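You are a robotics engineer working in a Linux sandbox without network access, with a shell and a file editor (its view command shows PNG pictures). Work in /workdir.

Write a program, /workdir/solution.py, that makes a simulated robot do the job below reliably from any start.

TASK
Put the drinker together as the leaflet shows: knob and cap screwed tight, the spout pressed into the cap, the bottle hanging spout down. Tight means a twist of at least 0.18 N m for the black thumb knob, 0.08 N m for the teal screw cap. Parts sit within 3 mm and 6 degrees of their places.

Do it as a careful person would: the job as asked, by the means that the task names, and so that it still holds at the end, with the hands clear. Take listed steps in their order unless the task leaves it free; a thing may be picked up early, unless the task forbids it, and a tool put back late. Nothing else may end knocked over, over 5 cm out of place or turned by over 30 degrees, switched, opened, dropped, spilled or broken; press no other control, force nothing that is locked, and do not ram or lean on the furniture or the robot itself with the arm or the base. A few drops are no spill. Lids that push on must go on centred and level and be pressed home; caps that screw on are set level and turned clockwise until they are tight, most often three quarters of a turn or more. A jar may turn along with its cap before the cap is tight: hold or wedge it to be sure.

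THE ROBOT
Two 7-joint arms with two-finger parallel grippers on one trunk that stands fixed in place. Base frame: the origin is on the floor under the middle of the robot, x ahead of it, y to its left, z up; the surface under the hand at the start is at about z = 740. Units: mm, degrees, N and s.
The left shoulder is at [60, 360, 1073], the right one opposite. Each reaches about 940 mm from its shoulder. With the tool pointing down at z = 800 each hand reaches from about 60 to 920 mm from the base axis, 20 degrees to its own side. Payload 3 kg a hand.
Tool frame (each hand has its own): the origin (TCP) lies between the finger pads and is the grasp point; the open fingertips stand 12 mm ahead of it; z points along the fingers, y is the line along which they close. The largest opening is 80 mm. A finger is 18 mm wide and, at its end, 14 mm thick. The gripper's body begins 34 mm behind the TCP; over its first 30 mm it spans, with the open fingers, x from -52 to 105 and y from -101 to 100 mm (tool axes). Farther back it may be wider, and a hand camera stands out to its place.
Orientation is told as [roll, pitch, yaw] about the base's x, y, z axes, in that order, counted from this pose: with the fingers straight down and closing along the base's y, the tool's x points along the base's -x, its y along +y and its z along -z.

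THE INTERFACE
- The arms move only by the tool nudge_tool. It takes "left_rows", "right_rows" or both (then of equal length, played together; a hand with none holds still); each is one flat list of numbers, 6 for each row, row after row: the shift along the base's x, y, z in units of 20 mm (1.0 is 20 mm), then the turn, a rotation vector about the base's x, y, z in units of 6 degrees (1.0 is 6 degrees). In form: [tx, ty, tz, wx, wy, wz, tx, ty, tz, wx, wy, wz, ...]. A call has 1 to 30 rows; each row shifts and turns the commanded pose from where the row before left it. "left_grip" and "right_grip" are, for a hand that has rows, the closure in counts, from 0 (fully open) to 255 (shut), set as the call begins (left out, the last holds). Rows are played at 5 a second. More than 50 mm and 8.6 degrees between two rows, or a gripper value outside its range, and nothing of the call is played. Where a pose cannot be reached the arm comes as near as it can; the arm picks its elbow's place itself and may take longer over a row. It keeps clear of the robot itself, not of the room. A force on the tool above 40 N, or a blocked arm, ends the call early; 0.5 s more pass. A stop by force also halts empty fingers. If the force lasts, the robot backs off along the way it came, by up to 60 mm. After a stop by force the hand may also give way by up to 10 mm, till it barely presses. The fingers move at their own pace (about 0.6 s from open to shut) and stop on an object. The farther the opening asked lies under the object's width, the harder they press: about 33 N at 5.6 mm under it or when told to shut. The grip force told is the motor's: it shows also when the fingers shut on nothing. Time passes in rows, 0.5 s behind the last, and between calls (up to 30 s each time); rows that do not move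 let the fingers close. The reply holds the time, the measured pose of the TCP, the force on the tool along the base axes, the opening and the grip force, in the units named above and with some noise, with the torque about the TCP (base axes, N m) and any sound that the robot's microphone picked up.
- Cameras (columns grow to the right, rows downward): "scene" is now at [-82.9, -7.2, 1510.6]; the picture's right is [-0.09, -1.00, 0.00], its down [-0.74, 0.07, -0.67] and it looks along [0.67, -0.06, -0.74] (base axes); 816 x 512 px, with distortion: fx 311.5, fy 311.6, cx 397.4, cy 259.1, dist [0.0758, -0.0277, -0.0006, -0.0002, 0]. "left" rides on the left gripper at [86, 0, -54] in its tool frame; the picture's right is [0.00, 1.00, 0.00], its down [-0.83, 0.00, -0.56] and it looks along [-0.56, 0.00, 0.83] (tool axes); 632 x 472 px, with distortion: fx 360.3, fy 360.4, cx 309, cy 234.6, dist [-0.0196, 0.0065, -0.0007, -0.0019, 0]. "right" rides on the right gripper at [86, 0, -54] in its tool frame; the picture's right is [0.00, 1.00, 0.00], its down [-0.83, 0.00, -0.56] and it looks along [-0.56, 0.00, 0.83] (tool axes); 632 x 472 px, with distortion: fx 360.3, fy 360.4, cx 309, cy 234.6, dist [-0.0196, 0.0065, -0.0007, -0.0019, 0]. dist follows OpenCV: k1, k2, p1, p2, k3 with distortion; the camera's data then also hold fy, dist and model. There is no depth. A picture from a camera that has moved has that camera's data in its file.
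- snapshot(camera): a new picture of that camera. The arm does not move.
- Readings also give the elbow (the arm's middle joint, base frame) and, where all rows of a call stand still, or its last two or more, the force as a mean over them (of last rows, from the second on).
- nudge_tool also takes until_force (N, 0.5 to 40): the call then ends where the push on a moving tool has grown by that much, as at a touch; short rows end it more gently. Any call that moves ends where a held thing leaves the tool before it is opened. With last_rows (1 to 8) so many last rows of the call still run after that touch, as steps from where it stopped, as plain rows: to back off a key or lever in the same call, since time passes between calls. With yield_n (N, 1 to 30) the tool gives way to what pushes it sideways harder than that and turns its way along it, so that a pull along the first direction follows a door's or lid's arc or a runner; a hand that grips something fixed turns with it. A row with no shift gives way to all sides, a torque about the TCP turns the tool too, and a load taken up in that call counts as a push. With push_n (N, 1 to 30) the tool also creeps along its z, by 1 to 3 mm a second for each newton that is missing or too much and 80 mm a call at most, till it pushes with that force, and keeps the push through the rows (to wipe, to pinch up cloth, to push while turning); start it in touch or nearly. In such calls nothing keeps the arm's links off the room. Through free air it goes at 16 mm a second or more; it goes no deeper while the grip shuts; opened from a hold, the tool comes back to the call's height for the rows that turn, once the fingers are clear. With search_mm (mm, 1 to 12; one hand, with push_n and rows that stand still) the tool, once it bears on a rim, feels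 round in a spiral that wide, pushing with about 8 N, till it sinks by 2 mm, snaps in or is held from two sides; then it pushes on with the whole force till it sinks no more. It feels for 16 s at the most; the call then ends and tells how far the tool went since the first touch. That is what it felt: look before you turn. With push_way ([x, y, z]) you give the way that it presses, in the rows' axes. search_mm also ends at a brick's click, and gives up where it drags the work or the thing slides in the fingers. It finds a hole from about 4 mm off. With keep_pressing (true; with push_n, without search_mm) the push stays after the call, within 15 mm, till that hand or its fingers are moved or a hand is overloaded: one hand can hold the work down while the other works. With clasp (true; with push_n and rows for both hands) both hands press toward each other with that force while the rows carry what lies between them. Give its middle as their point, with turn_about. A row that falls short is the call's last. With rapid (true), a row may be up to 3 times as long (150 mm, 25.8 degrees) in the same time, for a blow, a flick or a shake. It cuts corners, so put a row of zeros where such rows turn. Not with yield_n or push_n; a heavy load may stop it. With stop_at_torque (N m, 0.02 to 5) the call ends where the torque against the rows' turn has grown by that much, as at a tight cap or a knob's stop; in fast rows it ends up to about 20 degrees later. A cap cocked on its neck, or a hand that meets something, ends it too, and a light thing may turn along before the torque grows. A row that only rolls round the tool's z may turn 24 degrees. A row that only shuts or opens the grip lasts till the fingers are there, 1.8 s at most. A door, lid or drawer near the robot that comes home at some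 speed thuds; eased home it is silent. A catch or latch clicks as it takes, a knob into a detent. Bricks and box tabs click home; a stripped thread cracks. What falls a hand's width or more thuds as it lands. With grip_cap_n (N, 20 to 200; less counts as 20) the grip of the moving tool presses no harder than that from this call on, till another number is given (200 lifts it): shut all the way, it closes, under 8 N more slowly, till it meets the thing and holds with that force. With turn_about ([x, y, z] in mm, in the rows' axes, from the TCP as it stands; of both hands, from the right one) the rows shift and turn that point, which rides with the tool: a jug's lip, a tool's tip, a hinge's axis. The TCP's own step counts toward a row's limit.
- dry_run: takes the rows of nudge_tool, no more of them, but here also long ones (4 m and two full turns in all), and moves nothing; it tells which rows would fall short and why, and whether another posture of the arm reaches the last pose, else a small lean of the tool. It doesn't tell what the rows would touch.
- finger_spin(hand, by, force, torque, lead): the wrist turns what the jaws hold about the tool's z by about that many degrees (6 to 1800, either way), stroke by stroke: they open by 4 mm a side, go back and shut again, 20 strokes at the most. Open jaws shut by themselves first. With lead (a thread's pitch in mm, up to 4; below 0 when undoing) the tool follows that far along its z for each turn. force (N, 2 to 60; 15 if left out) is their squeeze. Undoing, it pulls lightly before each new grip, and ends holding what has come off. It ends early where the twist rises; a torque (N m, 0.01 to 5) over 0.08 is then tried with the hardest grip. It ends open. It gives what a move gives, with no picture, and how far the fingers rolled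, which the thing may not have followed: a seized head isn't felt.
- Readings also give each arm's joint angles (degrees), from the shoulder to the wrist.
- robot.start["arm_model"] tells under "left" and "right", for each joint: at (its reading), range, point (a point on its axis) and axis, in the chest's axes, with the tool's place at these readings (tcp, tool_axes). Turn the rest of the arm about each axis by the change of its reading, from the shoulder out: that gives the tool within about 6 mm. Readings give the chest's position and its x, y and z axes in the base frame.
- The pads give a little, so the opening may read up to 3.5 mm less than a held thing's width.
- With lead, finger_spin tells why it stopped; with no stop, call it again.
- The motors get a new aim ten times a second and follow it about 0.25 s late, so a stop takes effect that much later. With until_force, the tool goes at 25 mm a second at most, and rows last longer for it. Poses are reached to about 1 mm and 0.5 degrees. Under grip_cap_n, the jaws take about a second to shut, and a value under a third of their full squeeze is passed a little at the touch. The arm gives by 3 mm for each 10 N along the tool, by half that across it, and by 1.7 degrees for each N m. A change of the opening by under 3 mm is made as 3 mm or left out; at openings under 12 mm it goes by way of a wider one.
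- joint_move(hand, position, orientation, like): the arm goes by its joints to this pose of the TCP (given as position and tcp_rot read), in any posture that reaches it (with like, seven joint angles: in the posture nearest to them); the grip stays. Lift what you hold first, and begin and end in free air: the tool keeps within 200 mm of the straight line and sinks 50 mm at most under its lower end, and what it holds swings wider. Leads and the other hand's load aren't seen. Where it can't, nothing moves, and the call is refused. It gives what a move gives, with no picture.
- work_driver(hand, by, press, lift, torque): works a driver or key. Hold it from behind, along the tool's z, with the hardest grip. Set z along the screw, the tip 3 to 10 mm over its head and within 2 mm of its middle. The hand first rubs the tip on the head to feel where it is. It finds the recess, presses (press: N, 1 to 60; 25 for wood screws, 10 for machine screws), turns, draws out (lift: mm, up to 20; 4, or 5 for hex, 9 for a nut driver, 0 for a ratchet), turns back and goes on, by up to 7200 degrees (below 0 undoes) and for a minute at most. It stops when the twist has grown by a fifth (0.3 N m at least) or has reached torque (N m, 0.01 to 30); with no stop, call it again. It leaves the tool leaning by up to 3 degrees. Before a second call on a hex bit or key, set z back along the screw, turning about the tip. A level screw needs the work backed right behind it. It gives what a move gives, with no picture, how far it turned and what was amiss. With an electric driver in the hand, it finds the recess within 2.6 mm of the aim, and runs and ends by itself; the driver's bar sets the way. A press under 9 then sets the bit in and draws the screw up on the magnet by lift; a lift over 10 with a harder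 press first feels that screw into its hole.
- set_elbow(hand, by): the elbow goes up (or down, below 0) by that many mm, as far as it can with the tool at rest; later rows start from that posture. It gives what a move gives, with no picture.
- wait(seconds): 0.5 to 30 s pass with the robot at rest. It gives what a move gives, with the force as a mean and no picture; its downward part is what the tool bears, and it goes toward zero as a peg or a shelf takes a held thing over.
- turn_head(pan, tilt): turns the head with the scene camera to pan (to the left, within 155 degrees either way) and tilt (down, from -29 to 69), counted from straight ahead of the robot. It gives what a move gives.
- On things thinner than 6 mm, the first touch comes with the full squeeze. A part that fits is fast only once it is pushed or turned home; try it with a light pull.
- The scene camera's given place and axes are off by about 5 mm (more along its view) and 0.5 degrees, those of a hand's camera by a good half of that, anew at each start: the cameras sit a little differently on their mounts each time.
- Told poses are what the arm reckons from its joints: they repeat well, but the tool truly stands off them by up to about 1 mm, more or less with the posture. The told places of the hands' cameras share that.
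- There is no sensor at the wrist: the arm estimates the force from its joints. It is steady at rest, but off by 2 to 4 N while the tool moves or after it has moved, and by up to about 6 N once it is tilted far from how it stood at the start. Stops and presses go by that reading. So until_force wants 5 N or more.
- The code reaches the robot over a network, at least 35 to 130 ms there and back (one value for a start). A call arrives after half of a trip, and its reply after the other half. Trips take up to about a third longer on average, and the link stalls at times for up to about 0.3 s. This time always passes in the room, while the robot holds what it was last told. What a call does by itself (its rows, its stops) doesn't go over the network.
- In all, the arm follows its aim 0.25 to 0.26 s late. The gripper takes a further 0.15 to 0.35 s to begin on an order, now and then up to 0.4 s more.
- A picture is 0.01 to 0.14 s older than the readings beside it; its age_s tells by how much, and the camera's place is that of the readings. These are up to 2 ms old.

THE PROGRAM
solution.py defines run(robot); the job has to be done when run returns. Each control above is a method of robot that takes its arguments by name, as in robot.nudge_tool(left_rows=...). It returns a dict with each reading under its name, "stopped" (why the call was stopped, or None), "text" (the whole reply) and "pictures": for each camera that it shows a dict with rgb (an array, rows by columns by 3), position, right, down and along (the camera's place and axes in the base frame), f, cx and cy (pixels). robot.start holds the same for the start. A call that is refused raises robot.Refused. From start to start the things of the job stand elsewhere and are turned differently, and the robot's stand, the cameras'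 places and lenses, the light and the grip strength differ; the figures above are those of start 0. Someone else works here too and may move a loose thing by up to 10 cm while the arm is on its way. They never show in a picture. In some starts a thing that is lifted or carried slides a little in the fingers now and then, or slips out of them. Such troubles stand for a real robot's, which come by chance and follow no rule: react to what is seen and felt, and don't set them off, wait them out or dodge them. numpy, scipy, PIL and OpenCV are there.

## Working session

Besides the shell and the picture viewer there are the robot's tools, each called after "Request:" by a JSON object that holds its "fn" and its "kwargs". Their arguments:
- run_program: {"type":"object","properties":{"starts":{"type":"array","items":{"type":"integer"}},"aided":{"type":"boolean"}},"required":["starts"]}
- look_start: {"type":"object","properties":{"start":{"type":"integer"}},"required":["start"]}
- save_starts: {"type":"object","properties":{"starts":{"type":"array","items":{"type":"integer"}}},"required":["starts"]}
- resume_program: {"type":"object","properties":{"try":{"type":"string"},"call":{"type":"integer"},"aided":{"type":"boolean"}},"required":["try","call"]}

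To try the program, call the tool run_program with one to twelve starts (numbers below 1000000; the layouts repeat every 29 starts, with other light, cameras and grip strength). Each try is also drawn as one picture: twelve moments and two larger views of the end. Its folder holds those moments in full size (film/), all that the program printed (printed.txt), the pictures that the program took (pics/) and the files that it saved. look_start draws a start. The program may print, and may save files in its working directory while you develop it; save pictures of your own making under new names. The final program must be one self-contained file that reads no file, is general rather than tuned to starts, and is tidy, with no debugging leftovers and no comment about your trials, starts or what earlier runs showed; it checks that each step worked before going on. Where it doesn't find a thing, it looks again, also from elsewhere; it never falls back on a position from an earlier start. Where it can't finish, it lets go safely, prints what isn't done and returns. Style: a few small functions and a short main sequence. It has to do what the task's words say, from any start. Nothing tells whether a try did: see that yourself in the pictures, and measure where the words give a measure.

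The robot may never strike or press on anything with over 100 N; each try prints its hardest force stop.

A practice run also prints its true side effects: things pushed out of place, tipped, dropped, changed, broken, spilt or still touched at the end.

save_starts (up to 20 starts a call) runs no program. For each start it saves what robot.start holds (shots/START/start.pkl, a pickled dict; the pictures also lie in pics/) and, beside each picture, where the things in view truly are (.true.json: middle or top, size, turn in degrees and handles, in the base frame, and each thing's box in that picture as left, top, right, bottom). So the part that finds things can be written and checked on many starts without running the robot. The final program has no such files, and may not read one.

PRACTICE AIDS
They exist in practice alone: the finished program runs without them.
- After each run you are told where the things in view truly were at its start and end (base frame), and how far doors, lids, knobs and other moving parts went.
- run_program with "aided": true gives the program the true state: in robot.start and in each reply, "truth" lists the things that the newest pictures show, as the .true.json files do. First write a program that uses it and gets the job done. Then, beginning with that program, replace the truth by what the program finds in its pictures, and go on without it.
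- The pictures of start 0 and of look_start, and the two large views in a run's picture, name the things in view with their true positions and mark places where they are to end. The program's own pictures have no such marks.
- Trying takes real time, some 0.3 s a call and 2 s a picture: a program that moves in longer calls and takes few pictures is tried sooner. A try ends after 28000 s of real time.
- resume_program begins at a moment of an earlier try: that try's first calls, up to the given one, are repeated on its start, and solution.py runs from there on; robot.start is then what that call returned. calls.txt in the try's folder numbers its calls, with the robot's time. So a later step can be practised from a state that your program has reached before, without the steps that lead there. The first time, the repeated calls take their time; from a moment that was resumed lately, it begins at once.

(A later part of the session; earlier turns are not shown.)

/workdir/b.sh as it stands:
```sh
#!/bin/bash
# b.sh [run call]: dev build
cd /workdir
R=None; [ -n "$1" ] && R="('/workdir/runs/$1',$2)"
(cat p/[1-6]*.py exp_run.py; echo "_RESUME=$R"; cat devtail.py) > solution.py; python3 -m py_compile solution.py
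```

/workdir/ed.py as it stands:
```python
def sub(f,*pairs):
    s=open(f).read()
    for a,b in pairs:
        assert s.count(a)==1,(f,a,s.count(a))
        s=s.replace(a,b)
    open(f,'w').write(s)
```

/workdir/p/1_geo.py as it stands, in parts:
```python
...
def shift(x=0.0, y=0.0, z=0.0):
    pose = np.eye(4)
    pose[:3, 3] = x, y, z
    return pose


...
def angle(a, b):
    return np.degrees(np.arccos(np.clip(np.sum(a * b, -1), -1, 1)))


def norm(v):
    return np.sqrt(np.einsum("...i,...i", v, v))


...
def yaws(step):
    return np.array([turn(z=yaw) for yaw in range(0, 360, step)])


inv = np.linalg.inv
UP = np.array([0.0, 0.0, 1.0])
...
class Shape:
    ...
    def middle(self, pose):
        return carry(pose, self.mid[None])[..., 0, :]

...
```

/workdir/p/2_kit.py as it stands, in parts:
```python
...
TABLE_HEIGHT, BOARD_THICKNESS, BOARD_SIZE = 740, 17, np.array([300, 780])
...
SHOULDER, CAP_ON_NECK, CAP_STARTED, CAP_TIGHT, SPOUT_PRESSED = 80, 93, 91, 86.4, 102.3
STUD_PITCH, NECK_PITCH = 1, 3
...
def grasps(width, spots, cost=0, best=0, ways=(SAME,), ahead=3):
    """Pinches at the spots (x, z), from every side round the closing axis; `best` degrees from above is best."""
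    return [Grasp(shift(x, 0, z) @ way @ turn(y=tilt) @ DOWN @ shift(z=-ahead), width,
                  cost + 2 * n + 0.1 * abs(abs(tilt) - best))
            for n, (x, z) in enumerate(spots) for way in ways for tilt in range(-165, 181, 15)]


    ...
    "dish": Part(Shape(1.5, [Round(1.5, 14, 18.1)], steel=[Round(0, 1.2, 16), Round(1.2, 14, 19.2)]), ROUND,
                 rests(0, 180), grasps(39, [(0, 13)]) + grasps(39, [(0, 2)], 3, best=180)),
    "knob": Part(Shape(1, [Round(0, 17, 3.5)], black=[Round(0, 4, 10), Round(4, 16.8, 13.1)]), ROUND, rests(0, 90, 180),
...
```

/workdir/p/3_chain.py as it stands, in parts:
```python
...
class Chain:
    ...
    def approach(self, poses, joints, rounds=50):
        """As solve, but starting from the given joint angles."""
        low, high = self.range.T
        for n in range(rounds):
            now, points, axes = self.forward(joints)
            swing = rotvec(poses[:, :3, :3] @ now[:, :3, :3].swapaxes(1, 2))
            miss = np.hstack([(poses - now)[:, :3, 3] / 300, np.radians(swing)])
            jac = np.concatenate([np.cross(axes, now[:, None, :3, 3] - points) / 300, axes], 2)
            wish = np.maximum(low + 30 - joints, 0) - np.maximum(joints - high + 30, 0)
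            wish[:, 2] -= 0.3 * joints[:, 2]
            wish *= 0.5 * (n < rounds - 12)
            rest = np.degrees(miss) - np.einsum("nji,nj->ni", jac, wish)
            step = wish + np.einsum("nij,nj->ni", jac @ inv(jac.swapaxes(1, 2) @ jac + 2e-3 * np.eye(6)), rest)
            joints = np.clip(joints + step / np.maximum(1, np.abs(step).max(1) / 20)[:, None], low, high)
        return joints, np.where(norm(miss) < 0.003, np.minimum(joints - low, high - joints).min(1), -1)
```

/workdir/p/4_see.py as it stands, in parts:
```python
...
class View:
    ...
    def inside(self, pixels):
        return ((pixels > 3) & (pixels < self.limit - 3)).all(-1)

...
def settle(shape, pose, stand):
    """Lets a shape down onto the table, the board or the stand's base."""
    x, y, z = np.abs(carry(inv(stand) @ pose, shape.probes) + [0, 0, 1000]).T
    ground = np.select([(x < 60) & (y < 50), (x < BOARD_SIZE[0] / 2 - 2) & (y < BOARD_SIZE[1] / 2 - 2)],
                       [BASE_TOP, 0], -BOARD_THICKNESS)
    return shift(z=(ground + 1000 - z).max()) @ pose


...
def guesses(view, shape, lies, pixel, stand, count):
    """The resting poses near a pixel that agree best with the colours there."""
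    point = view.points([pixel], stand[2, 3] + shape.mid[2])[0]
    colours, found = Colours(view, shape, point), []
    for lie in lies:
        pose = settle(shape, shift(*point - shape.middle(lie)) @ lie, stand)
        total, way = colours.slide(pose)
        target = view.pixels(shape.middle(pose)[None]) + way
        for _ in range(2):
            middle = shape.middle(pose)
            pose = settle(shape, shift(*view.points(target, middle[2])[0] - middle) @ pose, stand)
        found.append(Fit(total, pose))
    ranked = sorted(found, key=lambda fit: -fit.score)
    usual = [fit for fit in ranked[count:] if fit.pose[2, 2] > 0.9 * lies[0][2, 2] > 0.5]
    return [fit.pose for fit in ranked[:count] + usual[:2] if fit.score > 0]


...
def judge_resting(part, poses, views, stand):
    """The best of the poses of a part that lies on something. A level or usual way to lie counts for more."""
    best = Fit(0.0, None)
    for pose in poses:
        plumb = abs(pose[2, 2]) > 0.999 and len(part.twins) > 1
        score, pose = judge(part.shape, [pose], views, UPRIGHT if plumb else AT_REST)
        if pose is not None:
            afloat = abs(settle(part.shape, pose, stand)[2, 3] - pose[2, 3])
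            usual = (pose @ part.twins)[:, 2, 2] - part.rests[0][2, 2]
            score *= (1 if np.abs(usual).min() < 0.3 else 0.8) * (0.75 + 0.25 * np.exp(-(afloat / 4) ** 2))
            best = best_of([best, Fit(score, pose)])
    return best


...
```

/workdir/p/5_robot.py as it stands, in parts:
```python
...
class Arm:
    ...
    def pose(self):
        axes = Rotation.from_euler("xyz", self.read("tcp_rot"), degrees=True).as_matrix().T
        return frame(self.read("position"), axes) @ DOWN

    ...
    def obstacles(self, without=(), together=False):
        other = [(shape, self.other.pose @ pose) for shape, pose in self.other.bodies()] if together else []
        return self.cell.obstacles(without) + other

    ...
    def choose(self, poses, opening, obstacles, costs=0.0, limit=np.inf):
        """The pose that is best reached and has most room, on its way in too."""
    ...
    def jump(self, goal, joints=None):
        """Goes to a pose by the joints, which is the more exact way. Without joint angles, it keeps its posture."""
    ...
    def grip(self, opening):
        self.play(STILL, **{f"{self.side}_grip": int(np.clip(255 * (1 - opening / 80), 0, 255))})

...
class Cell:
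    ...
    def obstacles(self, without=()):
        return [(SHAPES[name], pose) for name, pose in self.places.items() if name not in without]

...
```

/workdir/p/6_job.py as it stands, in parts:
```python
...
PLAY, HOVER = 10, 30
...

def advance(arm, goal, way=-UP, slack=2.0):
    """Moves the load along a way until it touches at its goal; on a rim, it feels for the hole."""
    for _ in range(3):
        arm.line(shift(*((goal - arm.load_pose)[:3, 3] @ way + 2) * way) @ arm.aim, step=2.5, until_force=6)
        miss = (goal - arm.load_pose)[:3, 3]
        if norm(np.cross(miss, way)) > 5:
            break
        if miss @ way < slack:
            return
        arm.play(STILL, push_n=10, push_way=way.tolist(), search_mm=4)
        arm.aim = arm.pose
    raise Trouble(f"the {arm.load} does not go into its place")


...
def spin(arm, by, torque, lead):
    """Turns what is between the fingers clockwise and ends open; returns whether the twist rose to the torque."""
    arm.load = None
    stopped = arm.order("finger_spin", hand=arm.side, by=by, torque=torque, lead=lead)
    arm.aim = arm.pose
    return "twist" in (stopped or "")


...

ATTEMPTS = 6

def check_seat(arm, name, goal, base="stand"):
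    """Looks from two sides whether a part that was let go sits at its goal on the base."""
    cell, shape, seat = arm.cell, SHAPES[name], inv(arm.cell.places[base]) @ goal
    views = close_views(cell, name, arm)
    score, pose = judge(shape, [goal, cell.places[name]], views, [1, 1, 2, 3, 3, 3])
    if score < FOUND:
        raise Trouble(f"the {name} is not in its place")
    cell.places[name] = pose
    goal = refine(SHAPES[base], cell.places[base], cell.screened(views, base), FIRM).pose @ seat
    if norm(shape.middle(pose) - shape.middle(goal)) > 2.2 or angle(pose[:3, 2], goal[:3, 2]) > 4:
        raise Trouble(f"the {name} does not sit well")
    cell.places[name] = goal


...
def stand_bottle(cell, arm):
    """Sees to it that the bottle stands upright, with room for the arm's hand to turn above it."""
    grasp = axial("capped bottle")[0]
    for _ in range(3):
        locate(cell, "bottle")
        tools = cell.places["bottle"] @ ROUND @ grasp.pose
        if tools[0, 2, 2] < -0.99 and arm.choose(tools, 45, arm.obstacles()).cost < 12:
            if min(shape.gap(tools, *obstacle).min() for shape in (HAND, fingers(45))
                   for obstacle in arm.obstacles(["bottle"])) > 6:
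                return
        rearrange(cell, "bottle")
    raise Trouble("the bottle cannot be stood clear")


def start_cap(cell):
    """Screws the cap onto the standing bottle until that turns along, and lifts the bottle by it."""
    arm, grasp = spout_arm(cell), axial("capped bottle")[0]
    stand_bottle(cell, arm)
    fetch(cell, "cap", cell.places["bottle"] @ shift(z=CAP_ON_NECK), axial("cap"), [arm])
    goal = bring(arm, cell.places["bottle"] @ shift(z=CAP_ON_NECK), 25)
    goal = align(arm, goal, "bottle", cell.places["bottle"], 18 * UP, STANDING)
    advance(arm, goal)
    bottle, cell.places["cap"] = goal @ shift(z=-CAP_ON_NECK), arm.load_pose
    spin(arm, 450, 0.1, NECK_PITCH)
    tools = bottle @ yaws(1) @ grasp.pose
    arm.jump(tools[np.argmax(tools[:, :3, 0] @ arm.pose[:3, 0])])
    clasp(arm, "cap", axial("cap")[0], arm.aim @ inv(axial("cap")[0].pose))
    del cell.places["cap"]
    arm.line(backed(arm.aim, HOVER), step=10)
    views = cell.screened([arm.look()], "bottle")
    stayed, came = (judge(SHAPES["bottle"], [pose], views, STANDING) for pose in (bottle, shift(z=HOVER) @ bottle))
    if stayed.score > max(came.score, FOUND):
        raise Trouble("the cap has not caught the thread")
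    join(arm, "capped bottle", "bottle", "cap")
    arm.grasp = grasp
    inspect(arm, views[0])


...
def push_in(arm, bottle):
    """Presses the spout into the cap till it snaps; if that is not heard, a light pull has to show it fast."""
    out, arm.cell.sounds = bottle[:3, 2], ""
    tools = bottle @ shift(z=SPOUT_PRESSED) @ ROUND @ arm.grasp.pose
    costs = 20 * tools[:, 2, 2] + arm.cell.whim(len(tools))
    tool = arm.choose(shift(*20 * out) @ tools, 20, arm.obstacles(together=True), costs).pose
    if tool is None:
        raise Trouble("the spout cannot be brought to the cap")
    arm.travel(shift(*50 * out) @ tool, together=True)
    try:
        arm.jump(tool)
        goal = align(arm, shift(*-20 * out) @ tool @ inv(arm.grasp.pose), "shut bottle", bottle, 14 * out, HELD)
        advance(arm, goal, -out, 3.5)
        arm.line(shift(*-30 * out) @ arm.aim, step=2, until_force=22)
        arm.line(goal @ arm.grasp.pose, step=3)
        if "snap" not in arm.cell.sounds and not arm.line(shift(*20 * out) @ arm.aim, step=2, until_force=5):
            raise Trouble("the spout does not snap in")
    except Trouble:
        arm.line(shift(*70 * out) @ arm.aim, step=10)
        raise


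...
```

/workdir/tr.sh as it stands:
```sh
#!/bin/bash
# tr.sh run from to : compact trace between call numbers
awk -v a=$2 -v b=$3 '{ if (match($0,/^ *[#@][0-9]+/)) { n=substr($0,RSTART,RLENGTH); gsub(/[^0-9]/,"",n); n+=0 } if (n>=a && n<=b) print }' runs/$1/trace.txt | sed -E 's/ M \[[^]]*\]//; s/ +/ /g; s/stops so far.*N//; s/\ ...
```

```bash
cd /workdir && ./tr.sh 025_start100 380 399; grep -h "judge whole bottle n2" runs/02[45]_*/trace.txt | cut -c1-120; grep -h -A0 "judge \(knob\|sleeve\|bracket\) n2" runs/02[45]_*/trace.txt | sort -k3,3 | awk '{print $3,$7,$9,$10,$11,$12,$13,$14}' | tr -d '[]' | column -c 200
```

```text
 @381 judge whole bottle n0 v1 score 0.41 err [-0.4 0.9 1.3] tilt 180/180 at [606. -40. 964.]
 in hand whole bottle: origin [2. -0.1 -29.3] change [-0.1 -0.1 0. ] turn [-0.1 0.1 -0. ]
 @381 judge bracket n1 v1 score 0.33 err [-0.8 -0.1 -0.6] tilt 0/0 at [629. -40. 843.]
 #382 joint l [606.4 -41.7 984.2] [-0.1 1.5 -90.6] F [-0.5 1.1 -0.4] op 40.7 
 @384 judge whole bottle n0 v1 score 0.41 err [-0.6 0.7 1.4] tilt 180/180 at [607. -41. 962.]
 in hand whole bottle: origin [2. -0.1 -29.3] change [-0. -0. 0.] turn [-0. -0. -0.]
 @384 judge bracket n1 v1 score 0.35 err [-1. -0.3 -0.7] tilt 0/0 at [629. -40. 843.]
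 #385 joint l [606.9 -41.7 941.7] [-0.1 1.5 -90.6] F [-1.2 -1.2 -1.1] op 40.7 
 @387 judge whole bottle n0 v1 score 0.46 err [-0.2 0.7 1.2] tilt 180/180 at [607. -41. 920.]
 in hand whole bottle: origin [1.9 -0.1 -29.2] change [-0. -0. 0.] turn [-0.1 0. -0. ]
 @387 judge bracket n1 v1 score 0.38 err [-0.8 -0.2 -0.6] tilt 0/0 at [629. -40. 843.]
 #388 joint l [606.8 -41.6 941.9] [-0.1 1.5 -90.6] F [-1.3 -1.3 -0.9] op 40.7 
 #389 nudge l [606.9 -41.4 910.5] [-0.2 1.6 -90.6] F [-2.2 -0.1 3. ] op 40.7 {'until_force': 6} 
 #390 nudge l [606.9 -41.4 910.5] [-0.1 1.6 -90.6] F [-1.3 -0.8 -2.3] op 51.8 {'left_grip': 89} 
 #391 nudge l [606.9 -41.6 937. ] [-0.1 1.5 -90.6] F [1.2 0.2 -3.2] op 51.8 
 #392 nudge l [606.8 -41.6 971.6] [-0.1 1.5 -90.6] F [-0.7 -0.3 -1.4] op 51.8 
 #393 joint l [606.2 -44.2 1015.2] [0.2 20. -89.9] F [-0.7 1.7 -1.8] op 51.8 
 #396 joint l [608.9 -35.5 1015.1] [0.2 19.9 60.3] F [0.9 -0.7 -2.9] op 51.8 
 @398 judge whole bottle n2 v2 score 0.49 err [-0.3 0.5 -1.9] tilt 180/180 at [607. -41. 889.]
!! TROUBLE the whole bottle does not sit well
 #399 nudge l [608.8 -35.8 1015.2] [0.2 19.9 60.2] F [0.7 -1.2 -2.4] op 61.9 {'left_grip': 58} 
 @584 judge whole bottle n2 v2 score 0.58 err [-0.1 -0.  -1.1] tilt 180/180 at [557. -40. 889.] 0.5s
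 @409 judge whole bottle n2 v2 score 0.47 err [-0.3  0.5 -1.9] tilt 180/180 at [508. -90. 889.] 0.6s
 @527 judge whole bottle n2 v2 score 0.59 err [-0.2 -0.2 -1.7] tilt 180/180 at [507.  12. 889.] 0.5s
 @480 judge whole bottle n2 v2 score 0.43 err [ 0.5  0.7 -3.5] tilt 180/180 at [606.   9. 889.] 0.5s
 @398 judge whole bottle n2 v2 score 0.49 err [-0.3  0.5 -1.9] tilt 180/180 at [607. -41. 889.] 0.6s
 @445 judge whole bottle n2 v2 score 0.55 err [ 0.5 -0.1 -1.2] tilt 180/180 at [608. -40. 889.] 0.5s
 @406 judge whole bottle n2 v2 score 0.51 err [ 0.2  1.3 -2.4] tilt 180/180 at [557. -40. 889.] 0.6s
 @419 judge whole bottle n2 v2 score 0.53 err [-0.3 -0.3 -1.8] tilt 180/180 at [507. -40. 889.] 0.5s
 @405 judge whole bottle n2 v2 score 0.52 err [-0.3 -0.5 -1.7] tilt 180/180 at [557. -39. 889.] 0.5s
 @589 judge whole bottle n2 v2 score 0.54 err [-0.7  0.2 -1.5] tilt 180/180 at [658.  10. 889.] 0.6s
 @545 judge whole bottle n2 v2 score 0.54 err [ 0.7  0.1 -0.9] tilt 180/180 at [507.  11. 889.] 0.6sbash: column: command not found
```

```bash
cd /workdir && ./tr.sh 025_start92 375 470 170 | grep -v "judge\|op 80"
```

```text
 #375 joint r [573.5 -104.7 802.8] [-0.2 -2.1 18.5] F [-0.2 -0.3 1.8] op 15.9 
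 #378 joint r [573.5 -104.5 794.1] [0. -1.6 19.4] F [-0.4 -0.3 0.9] op 15.9 
 #379 nudge r [573.8 -104.7 771.9] [0. -1.6 19.4] F [0.3 0.6 0.5] op 15.9 {'until_force': 8} 
 #380 nudge r [573.9 -104.7 772. ] [0. -1.6 19.4] F [0.5 0.7 0.5] op 6.3 {'right_grip': 255} 
 #381 nudge r [573.2 -104.6 802.3] [0. -1.7 19.4] F [0.3 0.3 0.8] op 6.3 
 in hand spout: origin [28.9 -0. 6. ] change [-0. -0. -0.1] turn [-0. 0.2 -0. ]
 #384 nudge r [573.6 -105.4 891.6] [0. -1.8 19.3] F [-0.7 0.9 0. ] op 5.9 
 #385 joint r [672.8 -394.2 972.2] [0. 0.1 0. ] F [0. -0.1 0.9] op 5.9 
 #386 nudge l [672.3 405.2 992.6] [0. 0. 0.] F [1.9 -0.9 1.3] op 41.1 
 #387 joint l [641.3 214.6 964. ] [-25.8 19.7 21. ] F [1.2 -0.4 0.9] op 41.1 
 #388 joint l [604. 44.5 982.8] [-40.9 52.6 32.8] F [0.4 -0.8 0.1] op 41.1 
 #389 joint l [580.3 -79.5 1022.1] [-1.1 90. 88.9] F [0.1 -1.4 0.2] op 41.1 
 in hand shut bottle: origin [0.2 0.1 -27.4] change [0.4 0.1 -0.2] turn [0.1 -0.5 -0. ]
 #392 joint r [597. -269.5 1018.5] [-12.7 0. -77.7] F [0.1 -0.2 1.3] op 0.0 heard: thud | stopped (right hand): the held thing left the tool; the commanded pose is now th
!! TROUBLE the spout slipped out of the fingers
 #393 nudge r [597.3 -270.9 1018.2] [-12.7 0. -77.7] F [1. 0. 1.1] op 10.0 {'right_grip': 223} 
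 #394 joint l [605. 45.6 982.5] [-41.2 52.4 32.6] F [2.4 -3.1 1. ] op 41.1 
 #395 joint l [641.9 215.5 964.5] [-25.9 19.4 20.8] F [2.2 -1.9 -0.7] op 41.1 
 #396 joint l [672.7 405.6 992.2] [0.1 0.2 0. ] F [1.5 -1.6 2.2] op 41.1 
 #397 joint l [672.9 405.2 972.7] [0. -0.1 -0.1] F [3. -1.2 2.9] op 41.1 
 #398 joint r [657.4 -169.3 1134.7] [-0.1 14. 0. ] F [1.5 0.6 -0.5] op 10.0 
 #401 joint r [605.8 50. 1116.7] [-0.3 6.2 0. ] F [0.1 0.4 0.2] op 10.0 
 #404 joint r [562. -329.6 909.7] [0.1 4.7 29.7] F [-0.2 0.3 0.8] op 10.0 
 #407 joint r [621.3 -329. 909.7] [0. 4.9 149.8] F [-0.6 -0.3 1.3] op 10.0 
 plan spout right cost 15.7 w6 at [-6.5 0. 28.5] dir [1. 0. 0.]
 #410 nudge r [621.2 -328.9 909.9] [0. 4.9 149.7] F [-0.7 -0.5 1.4] op 15.9 {'right_grip': 204} 
 #411 joint r [592.4 -304.4 892.6] [0. -1.5 82.9] F [0.4 0. -0.1] op 15.9 
 #412 joint r [592.5 -305.3 802. ] [0.2 -1.4 83.1] F [0.3 0.6 -0.1] op 15.9 
 #415 joint r [592.1 -304.6 794.1] [0.1 -0.9 84.1] F [0.6 1.1 1.2] op 15.9 
 #416 nudge r [592.4 -304.7 772.3] [0.1 -0.9 84.1] F [0.6 1.5 0.7] op 15.9 {'until_force': 8} 
 #417 nudge r [592.4 -304.7 772.4] [0.1 -0.9 84.1] F [0.8 1.3 0.9] op 5.9 {'right_grip': 255} 
 #418 nudge r [592.3 -304.8 801.5] [0.1 -0.9 84.1] F [0.3 -0.3 0.8] op 5.9 
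 in hand spout: origin [28.5 -0. 6.3] change [-0.1 -0. -0.3] turn [-0. 0.4 -0.1]
 #421 nudge r [592.3 -304.4 892.3] [0.1 -0.9 84.1] F [-0.4 0.2 -0.9] op 5.9 
 #422 joint r [636.3 -345.7 928.4] [0.5 -0.5 43.7] F [-0.7 -0.5 0.3] op 0.0 heard: thud | stopped (right hand): the held thing left the tool; the commanded pose is now th
!! TROUBLE the spout slipped out of the fingers
 #423 nudge r [635.9 -344. 929. ] [0.5 -0.5 43.8] F [-0.4 0.4 0.4] op 10.0 {'right_grip': 223} 
 #424 joint r [657.5 -169.7 1135. ] [0.1 13.9 0.1] F [0.4 1.2 0.3] op 10.0 
 #427 joint r [605.6 50.5 1117. ] [-0.1 5.9 -0.2] F [0.6 0.1 0. ] op 10.0 
 #430 joint r [701.3 -323.7 909.5] [0. 5.1 59.9] F [0. 0. 0.1] op 10.0 
 #433 joint r [717.8 -260.3 908.7] [-0.1 4.9 -90. ] F [0.9 0.4 0.2] op 10.0 
 plan spout right cost 12.4 w6 at [-6.5 0. 28.5] dir [1. 0. 0.]
 #436 nudge r [717.9 -260.5 909. ] [-0.1 4.9 -90. ] F [0.8 0.5 0.3] op 15.9 {'right_grip': 204} 
 #437 joint r [724.6 -292.6 892.7] [0. -3. 21.1] F [-1.4 0.2 0.8] op 15.9 
 #438 joint r [724.4 -292.4 802.9] [0. -2.9 21. ] F [-1.2 0.6 1.2] op 15.9 
 #441 joint r [725.2 -292.1 795.4] [0. -3. 21.] F [-0.9 -0.2 1.4] op 15.9 
 #442 nudge r [724.8 -292.6 772.3] [0. -3. 21.] F [-0.6 -0.1 1.8] op 15.9 {'until_force': 8} 
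 #443 nudge r [724.7 -292.6 772.5] [0. -3. 21.] F [-0.8 0.3 2.2] op 5.9 {'right_grip': 255} 
 #444 nudge r [725.1 -292.5 803.3] [0. -3. 21.] F [-0.2 -0.6 0.4] op 5.9 
 in hand spout: origin [30.3 -0.2 2.3] change [1.9 -0.2 -3.7] turn [0.3 10.7 0.1]
 #447 nudge r [724.5 -292.8 892.1] [0. -2.9 21. ] F [-1. -0.3 0.5] op 5.9 
 #448 joint r [673.2 -394.9 972.3] [0.1 0.1 0. ] F [-0.6 0.7 -0.3] op 5.9 
 #449 nudge l [672.6 404.6 991.5] [0. 0. -0.1] F [1.6 -1.7 1.6] op 41.1 
 #450 joint l [641.7 215.2 964.2] [-25.6 19.5 20.6] F [0.9 0.5 -0.6] op 41.1 
 #451 joint l [604.6 45. 982.3] [-41.1 52.6 32.4] F [0.2 -1.2 0.4] op 41.1 
 #452 joint l [579.9 -80. 1022.5] [-86.5 90. 3.5] F [1.8 -0.6 1.1] op 41.1 
 in hand shut bottle: origin [0.3 0.1 -27.6] change [0. -0. -0.1] turn [-0. -0.1 -0. ]
 #455 joint r [582.3 -253.4 1027.9] [-14.9 -9.8 -87. ] F [-0.6 -1.5 -0.7] op 5.9 
 #456 joint r [582.1 -203.8 1028.6] [-14.8 -9.8 -87. ] F [-0.5 -1.6 0.1] op 5.9 
 in hand spout: origin [30.3 -0.2 2.3] change [0. 0. 0.] turn [-0. 0.1 -0.1]
 #459 joint r [581.8 -197.9 1028.5] [-14.8 -10.3 -87.5] F [-0.2 -0.8 0.2] op 5.9 
 #460 nudge r [582.2 -186. 1028.5] [-14.8 -10.6 -87.6] F [1.5 -5.9 -0.6] op 5.9 {'until_force': 6} 
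 #461 nudge r [583.4 -170.1 1029. ] [-14.9 -11. -87.9] F [2.1 -1.7 0.4] op 5.9 {'until_force': 22} row 15: touch
 #462 nudge r [580.7 -184.8 1028.9] [-15. -9.6 -87.5] F [0.8 -0.6 1.5] op 5.9 
 #463 nudge r [580.2 -204.6 1028.8] [-15. -9.6 -87.5] F [0.8 0.1 0.6] op 5.9 {'until_force': 5} 
!! TROUBLE the spout does not snap in
 #464 nudge r [580.4 -274.1 1028.4] [-14.9 -9.6 -87.5] F [0.3 -0.5 1.1] op 5.9 
 #465 joint l [604.9 56.4 979.8] [-39.7 52.4 33.6] F [0.7 -1.6 -0.5] op 41.1 
 #466 joint l [640.5 221.8 963. ] [-25.4 19.7 21.1] F [1.4 -2.3 -0.2] op 41.1 
 #467 joint l [673. 405.3 992.8] [0.1 0.2 -0.1] F [2.3 -1.4 1.9] op 41.1 
 #468 joint l [673.4 405.2 973.3] [0.1 0.1 -0.1] F [1.8 -1.5 1.2] op 41.1 
 #469 joint r [554.2 -129.7 891.8] [0.1 -10.8 179.8] F [-0.1 -0.5 0.1] op 5.9 
 #470 joint r [554.7 -129.3 874.2] [0.1 -10.8 179.8] F [0.4 -0.5 0.8] op 5.9 
```

```bash
cd /workdir && python3 - <<'E'
from ed import sub
sub('p/3_chain.py',("            wish *= 0.5 * (n < rounds - 12)\n","            wish *= 0.5 * (n < rounds - 12) * (np.arange(7) < 6)\n"))
sub('p/2_kit.py',("grasps(39, [(0, 13)]) + grasps(39, [(0, 2)], 3, best=180)","grasps(39, [(0, 15.5)]) + grasps(39, [(0, 2)], 3, best=180)"))
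sub('p/4_see.py',
("""    usual = [fit for fit in ranked[count:] if fit.pose[2, 2] > 0.9 * lies[0][2, 2] > 0.5]
    return [fit.pose for fit in ranked[:count] + usual[:2] if fit.score > 0]""",
"""    usual = [fit for fit in ranked[count:] if fit.pose[2, 2] > 0.9 * lies[0][2, 2] > 0.5]
    inverted = [fit for fit in ranked[count:] if fit.pose[2, 2] < -0.99]
    return [fit.pose for fit in ranked[:count] + usual[:2] + inverted[:1] if fit.score > 0]"""),
("afloat = abs(settle(part.shape, pose, stand)[2, 3] - pose[2, 3])","afloat = (settle(part.shape, pose, stand)[2, 3] - pose[2, 3]) / (2 if plumb else 4)"),
("np.exp(-(afloat / 4) ** 2)","np.exp(-afloat ** 2)"))
sub('p/6_job.py',
("def advance(arm, goal, way=-UP, slack=2.0):","def advance(arm, goal, way=-UP):"),
("if miss @ way < slack:","if miss @ way < 3.5:"),
("advance(arm, goal, -out, 3.5)","advance(arm, goal, -out)"),
("ATTEMPTS = 6","ATTEMPTS = 10"),
("""    if norm(shape.middle(pose) - shape.middle(goal)) > 2.2 or angle(pose[:3, 2], goal[:3, 2]) > 4:""",
"""    if norm((shape.middle(pose) - shape.middle(goal)) / [2.6, 2.6, 4.2]) > 1 or angle(pose[:3, 2], goal[:3, 2]) > 4:"""),
('''    """Sees to it that the bottle stands upright, with room for the arm's hand to turn above it."""''',
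'''    """Sees to it that the bottle stands upright, well on the board, with room for the arm's hand to turn above it."""'''),
("""        if tools[0, 2, 2] < -0.99 and arm.choose(tools, 45, arm.obstacles()).cost < 12:
""","""        inside = np.abs(inv(cell.stand) @ cell.places["bottle"])[:2, 3] < BOARD_SIZE / 2 - 30
        if inside.all() and tools[0, 2, 2] < -0.99 and arm.choose(tools, 45, arm.obstacles()).cost < 12:
"""),
("""def start_cap(cell):""",'''def square_up(arm, pose):
    """Sets the open hand on an upright pose's axis, turning it as little as can be."""
    tools = pose @ yaws(1)
    arm.jump(tools[np.argmax(tools[:, :3, 0] @ arm.pose[:3, 0])])


def start_cap(cell):'''),
("""    bottle, cell.places["cap"] = goal @ shift(z=-CAP_ON_NECK), arm.load_pose
    spin(arm, 450, 0.1, NECK_PITCH)
    tools = bottle @ yaws(1) @ grasp.pose
    arm.jump(tools[np.argmax(tools[:, :3, 0] @ arm.pose[:3, 0])])
""","""    bottle, cell.places["cap"], arm.load = goal @ shift(z=-CAP_ON_NECK), goal, None
    arm.grip(grasp.width + PLAY)
    square_up(arm, bottle @ grasp.pose)
    spin(arm, 450, 0.1, NECK_PITCH)
    square_up(arm, bottle @ grasp.pose)
"""))
E
./b.sh && echo ok
```

```text
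ok
```

Request:
{"fn": "run_program", "kwargs": {"starts": [89,93,106,107,108,112,114,115,116,117,118,119], "aided": true}}

```text
start 89: the program ran to its end; ended at 1165 s after 545 calls; force stops 0; side effects: none; picture: runs/026_start89/film.png
truly, at the start (base frame, mm): steel drip dish middle [454.0, 42.0, 764.0], turned -76.0 degrees; square wooden sleeve middle [619.0, -171.0, 785.0], turned -112.0 degrees; ring bracket middle [478.0, 249.0, 766.0], turned -64.0 degrees; drinker bottle middle [465.0, -106.0, 807.0], turned -60.0 degrees; black thumb knob middle [707.0, 212.0, 765.0], turned 126.0 degrees; teal screw cap middle [669.0, -11.0, 769.0], turned -162.0 degrees; steel spout middle [445.0, -19.0, 765.0], turned 105.0 degrees; drinker stand middle [573.0, 10.0, 814.0], turned -90.0 degrees; drinker kit board middle [573.0, 10.0, 759.0], turned -90.0 degrees; drinker leaflet middle [861.0, 27.0, 873.0], turned -96.0 degrees
truly, at the end (base frame, mm): steel drip dish middle [557.0, 11.0, 778.0], turned -151.0 degrees; square wooden sleeve middle [611.0, 9.0, 799.0], turned 179.0 degrees; ring bracket middle [578.0, 10.0, 843.0], turned -91.0 degrees; drinker bottle middle [483.0, -110.0, 807.0], turned -108.0 degrees; black thumb knob middle [611.0, 10.0, 867.0], turned 89.0 degrees; teal screw cap middle [483.0, -110.0, 855.0], turned 87.0 degrees; steel spout middle [447.0, -18.0, 765.0], turned 15.0 degrees
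Trouble: the knob is no longer where it was
Trouble: there is no way to take the spout
Trouble: there is no way to take the spout
Trouble: there is no way to take the spout
Trouble: there is no way to take the spout
Trouble: there is no way to take the spout
Trouble: there is no way to take the spout
Trouble: there is no way to take the spout
Trouble: there is no way to take the spout
Trouble: there is no way to take the spout
Trouble: there is no way to take the spout
Not done: press the spout into the cap, hang the bottle
real 2208s cpu 186s

start 93: the program ran to its end; ended at 1047 s after 485 calls; force stops 0; side effects: none; picture: runs/026_start93/film.png
truly, at the start (base frame, mm): steel drip dish middle [464.0, 64.0, 764.0], turned 28.0 degrees; square wooden sleeve middle [354.0, 24.0, 785.0], turned 140.0 degrees; ring bracket middle [632.0, 216.0, 760.0], turned 100.0 degrees; drinker bottle middle [404.0, -403.0, 807.0], turned -97.0 degrees; black thumb knob middle [431.0, 132.0, 765.0], turned -131.0 degrees; teal screw cap middle [355.0, -254.0, 769.0], turned 161.0 degrees; steel spout middle [594.0, -93.0, 765.0], turned 71.0 degrees; drinker stand middle [473.0, -90.0, 814.0], turned -90.0 degrees; drinker leaflet middle [755.0, -59.0, 873.0], turned -86.0 degrees; drinker kit board middle [473.0, -90.0, 759.0], turned -90.0 degrees
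truly, at the end (base frame, mm): steel drip dish middle [458.0, -89.0, 778.0], turned -4.0 degrees; square wooden sleeve middle [511.0, -91.0, 799.0], turned 89.0 degrees; ring bracket middle [478.0, -90.0, 843.0], turned -91.0 degrees; drinker bottle middle [443.0, 50.0, 807.0], turned -100.0 degrees; black thumb knob middle [511.0, -91.0, 867.0], turned 177.0 degrees; teal screw cap middle [443.0, 50.0, 855.0], turned 133.0 degrees; steel spout middle [594.0, -93.0, 765.0], turned 71.0 degrees
Trouble: there is no way to take the spout
Trouble: there is no way to take the spout
Trouble: there is no way to take the spout
Trouble: there is no way to take the spout
Trouble: there is no way to take the spout
Trouble: there is no way to take the spout
Trouble: there is no way to take the spout
Trouble: there is no way to take the spout
Trouble: there is no way to take the spout
Trouble: there is no way to take the spout
Not done: press the spout into the cap, hang the bottle
real 2047s cpu 151s

start 106: the program ran to its end; ended at 1103 s after 497 calls; force stops 0; side effects: none; picture: runs/026_start106/film.png
truly, at the start (base frame, mm): steel drip dish middle [440.0, 107.0, 764.0], turned -64.0 degrees; square wooden sleeve middle [510.0, 223.0, 785.0], turned 91.0 degrees; ring bracket middle [394.0, -77.0, 754.0], turned 90.0 degrees; drinker bottle middle [499.0, -334.0, 807.0], turned -14.0 degrees; black thumb knob middle [557.0, 296.0, 765.0], turned -145.0 degrees; teal screw cap middle [646.0, 57.0, 769.0], turned -127.0 degrees; steel spout middle [583.0, -197.0, 765.0], turned 32.0 degrees; drinker stand middle [523.0, -40.0, 814.0], turned -90.0 degrees; drinker kit board middle [523.0, -40.0, 759.0], turned -90.0 degrees;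 drinker leaflet middle [818.0, -67.0, 873.0], turned -95.0 degrees
truly, at the end (base frame, mm): steel drip dish middle [507.0, -39.0, 778.0], turned -124.0 degrees; square wooden sleeve middle [561.0, -41.0, 799.0], turned -1.0 degrees; ring bracket middle [528.0, -40.0, 843.0], turned -91.0 degrees; drinker bottle middle [473.0, 100.0, 807.0], turned -47.0 degrees; black thumb knob middle [561.0, -41.0, 867.0], turned 158.0 degrees; teal screw cap middle [473.0, 100.0, 855.0], turned 171.0 degrees; steel spout middle [558.0, -284.0, 766.0], turned 166.0 degrees
Trouble: the spout slipped out of the fingers
Trouble: there is no way to take the spout
Trouble: there is no way to take the spout
Trouble: there is no way to take the spout
Trouble: there is no way to take the spout
Trouble: there is no way to take the spout
Trouble: there is no way to take the spout
Trouble: there is no way to take the spout
Trouble: there is no way to take the spout
Trouble: there is no way to take the spout
Not done: press the spout into the cap, hang the bottle
real 2202s cpu 157s

start 107: the program ran to its end; ended at 1064 s after 483 calls; force stops 0; side effects: none; picture: runs/026_start107/film.png
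truly, at the start (base frame, mm): steel drip dish middle [516.0, 236.0, 764.0], turned 99.0 degrees; square wooden sleeve middle [501.0, 93.0, 785.0], turned 42.0 degrees; ring bracket middle [657.0, 386.0, 769.0], turned -68.0 degrees; drinker bottle middle [681.0, -204.0, 807.0], turned 65.0 degrees; black thumb knob middle [541.0, 402.0, 765.0], turned -128.0 degrees; teal screw cap middle [578.0, -205.0, 769.0], turned -139.0 degrees; steel spout middle [568.0, 8.0, 765.0], turned -59.0 degrees; drinker stand middle [623.0, 110.0, 814.0], turned -90.0 degrees; drinker kit board middle [623.0, 110.0, 759.0], turned -90.0 degrees
truly, at the end (base frame, mm): steel drip dish middle [608.0, 110.0, 778.0], turned 29.0 degrees; square wooden sleeve middle [661.0, 109.0, 799.0], turned 89.0 degrees; ring bracket middle [628.0, 110.0, 843.0], turned -91.0 degrees; drinker bottle middle [607.0, 111.0, 889.0], turned 49.0 degrees; black thumb knob middle [661.0, 109.0, 867.0], turned 138.0 degrees; teal screw cap middle [607.0, 111.0, 840.0], turned -61.0 degrees; steel spout middle [607.0, 111.0, 815.0], turned -35.0 degrees
Trouble: the bracket slipped out of the fingers
Trouble: the knob slipped out of the fingers
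The drinker is put together.
real 1920s cpu 105s

start 108: the program ran to its end; ended at 931 s after 431 calls; force stops 0; side effects: none; picture: runs/026_start108/film.png
truly, at the start (base frame, mm): steel drip dish middle [726.0, 96.0, 764.0], turned 94.0 degrees; square wooden sleeve middle [644.0, 191.0, 785.0], turned 71.0 degrees; ring bracket middle [562.0, 237.0, 773.0], turned -174.0 degrees; drinker bottle middle [702.0, -198.0, 807.0], turned -94.0 degrees; black thumb knob middle [817.0, 272.0, 748.0], turned 109.0 degrees; teal screw cap middle [508.0, -196.0, 769.0], turned 120.0 degrees; steel spout middle [621.0, -200.0, 765.0], turned 73.0 degrees; drinker stand middle [623.0, 10.0, 814.0], turned -90.0 degrees; drinker kit board middle [623.0, 10.0, 759.0], turned -90.0 degrees; drinker leaflet middle [910.0, -40.0, 873.0], turned -93.0 degrees
truly, at the end (base frame, mm): steel drip dish middle [607.0, 11.0, 778.0], turned -27.0 degrees; square wooden sleeve middle [661.0, 10.0, 799.0], turned 179.0 degrees; ring bracket middle [628.0, 10.0, 843.0], turned -91.0 degrees; drinker bottle middle [608.0, 10.0, 889.0], turned 4.0 degrees; black thumb knob middle [661.0, 9.0, 867.0], turned 152.0 degrees; steel spout middle [608.0, 10.0, 815.0], turned 106.0 degrees
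The drinker is put together.
real 1860s cpu 88s

start 112: the program ran to its end; ended at 1080 s after 520 calls; force stops 0; side effects: none; picture: runs/026_start112/film.png
truly, at the start (base frame, mm): steel drip dish middle [588.0, 74.0, 764.0], turned -156.0 degrees; square wooden sleeve middle [464.0, 219.0, 785.0], turned -131.0 degrees; ring bracket middle [319.0, 174.0, 760.0], turned -59.0 degrees; drinker bottle middle [325.0, -13.0, 807.0], turned 147.0 degrees; black thumb knob middle [418.0, 295.0, 765.0], turned 83.0 degrees; teal screw cap middle [355.0, -146.0, 769.0], turned -134.0 degrees; steel spout middle [504.0, -112.0, 765.0], turned 67.0 degrees; drinker leaflet middle [762.0, 99.0, 873.0], turned -91.0 degrees; drinker stand middle [473.0, 10.0, 814.0], turned -90.0 degrees; drinker kit board middle [473.0, 10.0, 759.0], turned -90.0 degrees
truly, at the end (base frame, mm): steel drip dish middle [457.0, 11.0, 778.0], turned 150.0 degrees; square wooden sleeve middle [511.0, 10.0, 799.0], turned -91.0 degrees; ring bracket middle [478.0, 10.0, 843.0], turned -91.0 degrees; drinker bottle middle [458.0, 11.0, 889.0], turned 164.0 degrees; black thumb knob middle [511.0, 10.0, 867.0], turned -1.0 degrees
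Trouble: the dish is no longer where it was
Trouble: the spout slipped out of the fingers
The drinker is put together.
real 1996s cpu 131s

start 114: the program ran to its end; ended at 904 s after 414 calls; force stops 0; side effects: none; picture: runs/026_start114/film.png
truly, at the start (base frame, mm): steel drip dish middle [682.0, 0.0, 764.0], turned 162.0 degrees; square wooden sleeve middle [629.0, 380.0, 785.0], turned 87.0 degrees; ring bracket middle [544.0, 198.0, 766.0], turned 54.0 degrees; drinker bottle middle [609.0, -272.0, 807.0], turned 45.0 degrees; black thumb knob middle [546.0, -34.0, 765.0], turned -113.0 degrees; teal screw cap middle [634.0, -109.0, 769.0], turned 135.0 degrees; steel spout middle [507.0, -188.0, 765.0], turned -164.0 degrees; drinker stand middle [573.0, 60.0, 814.0], turned -90.0 degrees; drinker kit board middle [573.0, 60.0, 759.0], turned -90.0 degrees
truly, at the end (base frame, mm): steel drip dish middle [556.0, 60.0, 778.0], turned 101.0 degrees; square wooden sleeve middle [611.0, 59.0, 799.0], turned -1.0 degrees; ring bracket middle [578.0, 60.0, 843.0], turned -91.0 degrees; drinker bottle middle [557.0, 60.0, 889.0], turned -110.0 degrees; black thumb knob middle [611.0, 59.0, 867.0], turned -62.0 degrees; steel spout middle [557.0, 60.0, 815.0], turned -31.0 degrees
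Trouble: the spout does not snap in
The drinker is put together.
real 1815s cpu 80s

start 115: the program ran to its end; ended at 950 s after 429 calls; force stops 0; side effects: none; picture: runs/026_start115/film.png
truly, at the start (base frame, mm): steel drip dish middle [611.0, 73.0, 764.0], turned 146.0 degrees; square wooden sleeve middle [493.0, 10.0, 785.0], turned -45.0 degrees; ring bracket middle [451.0, 208.0, 773.0], turned 88.0 degrees; drinker bottle middle [653.0, -281.0, 807.0], turned -20.0 degrees; black thumb knob middle [667.0, -19.0, 765.0], turned -112.0 degrees; teal screw cap middle [599.0, -358.0, 769.0], turned 122.0 degrees; steel spout middle [405.0, -312.0, 765.0], turned 30.0 degrees; drinker stand middle [523.0, -90.0, 814.0], turned -90.0 degrees; drinker kit board middle [523.0, -90.0, 759.0], turned -90.0 degrees; drinker leaflet middle [817.0, -5.0, 873.0], turned -95.0 degrees
truly, at the end (base frame, mm): steel drip dish middle [507.0, -89.0, 778.0], turned 118.0 degrees; square wooden sleeve middle [561.0, -90.0, 799.0], turned -91.0 degrees; ring bracket middle [528.0, -90.0, 843.0], turned -91.0 degrees; drinker bottle middle [507.0, -89.0, 889.0], turned -64.0 degrees; black thumb knob middle [561.0, -90.0, 867.0], turned -78.0 degrees; steel spout middle [507.0, -89.0, 815.0], turned 71.0 degrees
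The drinker is put together.
real 1746s cpu 96s

start 116: the program ran to its end; ended at 1314 s after 635 calls; force stops 0; side effects: none; picture: runs/026_start116/film.png
truly, at the start (base frame, mm): steel drip dish middle [686.0, 183.0, 764.0], turned -135.0 degrees; square wooden sleeve middle [541.0, 263.0, 785.0], turned 131.0 degrees; ring bracket middle [526.0, 190.0, 773.0], turned 78.0 degrees; drinker bottle middle [448.0, -219.0, 807.0], turned 101.0 degrees; black thumb knob middle [688.0, -54.0, 765.0], turned 35.0 degrees; teal screw cap middle [631.0, -295.0, 769.0], turned 88.0 degrees; steel spout middle [590.0, -360.0, 765.0], turned -142.0 degrees; drinker stand middle [573.0, -40.0, 814.0], turned -90.0 degrees; drinker leaflet middle [875.0, -82.0, 873.0], turned -96.0 degrees; drinker kit board middle [573.0, -40.0, 759.0], turned -90.0 degrees
truly, at the end (base frame, mm): steel drip dish middle [557.0, -40.0, 778.0], turned 164.0 degrees; square wooden sleeve middle [611.0, -41.0, 799.0], turned 179.0 degrees; ring bracket middle [578.0, -40.0, 843.0], turned -92.0 degrees; drinker bottle middle [464.0, 80.0, 807.0], turned 100.0 degrees; black thumb knob middle [611.0, -41.0, 867.0], turned -109.0 degrees; teal screw cap middle [464.0, 80.0, 856.0], turned 59.0 degrees; steel spout middle [557.0, 79.0, 766.0], turned -94.0 degrees
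Trouble: the other hand cannot take the knob
Trouble: the other hand cannot take the knob
Trouble: the spout cannot be taken the right way
Trouble: the spout is no longer where it was
Trouble: there is no way to take the spout
Trouble: there is no way to take the spout
Trouble: there is no way to take the spout
Trouble: there is no way to take the spout
Trouble: there is no way to take the spout
Trouble: there is no way to take the spout
Trouble: there is no way to take the spout
Trouble: there is no way to take the spout
Not done: press the spout into the cap, hang the bottle
real 2615s cpu 177s

start 117: the program ran to its end; ended at 543 s after 337 calls; force stops 0; side effects: none; picture: runs/026_start117/film.png
truly, at the start (base frame, mm): steel drip dish middle [434.0, 132.0, 764.0], turned 58.0 degrees; square wooden sleeve middle [404.0, -116.0, 785.0], turned -90.0 degrees; ring bracket middle [592.0, 301.0, 766.0], turned -96.0 degrees; drinker bottle middle [461.0, -187.0, 807.0], turned -41.0 degrees; black thumb knob middle [619.0, -47.0, 765.0], turned -31.0 degrees; teal screw cap middle [388.0, 47.0, 769.0], turned 22.0 degrees; steel spout middle [658.0, -209.0, 765.0], turned 23.0 degrees; drinker stand middle [523.0, -40.0, 814.0], turned -90.0 degrees; drinker kit board middle [523.0, -40.0, 759.0], turned -90.0 degrees; drinker leaflet middle [832.0, -20.0, 873.0], turned -96.0 degrees
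truly, at the end (base frame, mm): steel drip dish middle [507.0, -40.0, 778.0], turned -18.0 degrees; square wooden sleeve middle [561.0, -40.0, 799.0], turned -90.0 degrees; ring bracket middle [528.0, -40.0, 842.0], turned -90.0 degrees; drinker bottle middle [461.0, -187.0, 807.0], turned -41.0 degrees; black thumb knob middle [558.0, 96.0, 770.0], turned 53.0 degrees; teal screw cap middle [388.0, 47.0, 769.0], turned 22.0 degrees; steel spout middle [657.0, -207.0, 765.0], turned 112.0 degrees
Trouble: the other hand cannot take the knob
Trouble: the other hand cannot take the knob
Trouble: the other hand cannot take the knob
Trouble: the other hand cannot take the knob
Trouble: the other hand cannot take the knob
Trouble: the other hand cannot take the knob
Trouble: the other hand cannot take the knob
Trouble: the other hand cannot take the knob
Trouble: the other hand cannot take the knob
Trouble: the other hand cannot take the knob
Trouble: the knob slipped out of the fingers
Not done: screw the knob tight, screw the cap tight, press the spout into the cap, hang the bottle
real 1187s cpu 108s

start 118: the program ran to its end; ended at 1225 s after 559 calls; force stops 0; side effects: none; picture: runs/026_start118/film.png
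truly, at the start (base frame, mm): steel drip dish middle [454.0, 42.0, 764.0], turned -76.0 degrees; square wooden sleeve middle [619.0, -171.0, 785.0], turned -112.0 degrees; ring bracket middle [478.0, 248.0, 766.0], turned -64.0 degrees; drinker bottle middle [465.0, -106.0, 807.0], turned -60.0 degrees; black thumb knob middle [707.0, 212.0, 765.0], turned 126.0 degrees; teal screw cap middle [669.0, -11.0, 769.0], turned -162.0 degrees; steel spout middle [445.0, -19.0, 765.0], turned 105.0 degrees; drinker stand middle [573.0, 10.0, 814.0], turned -90.0 degrees; drinker kit board middle [573.0, 10.0, 759.0], turned -90.0 degrees
truly, at the end (base frame, mm): steel drip dish middle [557.0, 10.0, 778.0], turned -137.0 degrees; square wooden sleeve middle [611.0, 9.0, 799.0], turned 179.0 degrees; ring bracket middle [578.0, 10.0, 843.0], turned -91.0 degrees; drinker bottle middle [482.0, -110.0, 807.0], turned -97.0 degrees; black thumb knob middle [611.0, 9.0, 867.0], turned 73.0 degrees; teal screw cap middle [482.0, -110.0, 856.0], turned 101.0 degrees; steel spout middle [447.0, -18.0, 765.0], turned 15.0 degrees
Trouble: the sleeve does not sit well
Trouble: there is no way to take the spout
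Trouble: there is no way to take the spout
Trouble: there is no way to take the spout
Trouble: there is no way to take the spout
Trouble: there is no way to take the spout
Trouble: there is no way to take the spout
Trouble: there is no way to take the spout
Trouble: there is no way to take the spout
Trouble: there is no way to take the spout
Trouble: there is no way to take the spout
Not done: press the spout into the cap, hang the bottle
real 2268s cpu 185s

start 119: the program ran to its end; ended at 817 s after 359 calls; force stops 0; side effects: none; picture: runs/026_start119/film.png
truly, at the start (base frame, mm): steel drip dish middle [539.0, 148.0, 764.0], turned -56.0 degrees; square wooden sleeve middle [716.0, 201.0, 785.0], turned 78.0 degrees; ring bracket middle [648.0, 247.0, 766.0], turned -171.0 degrees; drinker bottle middle [628.0, -274.0, 807.0], turned -95.0 degrees; black thumb knob middle [537.0, 214.0, 765.0], turned 21.0 degrees; teal screw cap middle [639.0, -88.0, 769.0], turned 65.0 degrees; steel spout middle [427.0, -85.0, 765.0], turned 138.0 degrees; drinker stand middle [573.0, 10.0, 814.0], turned -90.0 degrees; drinker kit board middle [573.0, 10.0, 759.0], turned -90.0 degrees; drinker leaflet middle [871.0, -5.0, 873.0], turned -83.0 degrees
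truly, at the end (base frame, mm): steel drip dish middle [556.0, 10.0, 778.0], turned -117.0 degrees; square wooden sleeve middle [611.0, 9.0, 799.0], turned 179.0 degrees; ring bracket middle [578.0, 9.0, 843.0], turned -91.0 degrees; drinker bottle middle [558.0, 9.0, 889.0], turned 27.0 degrees; black thumb knob middle [611.0, 9.0, 867.0], turned -18.0 degrees
The drinker is put together.
real 1651s cpu 75s
```

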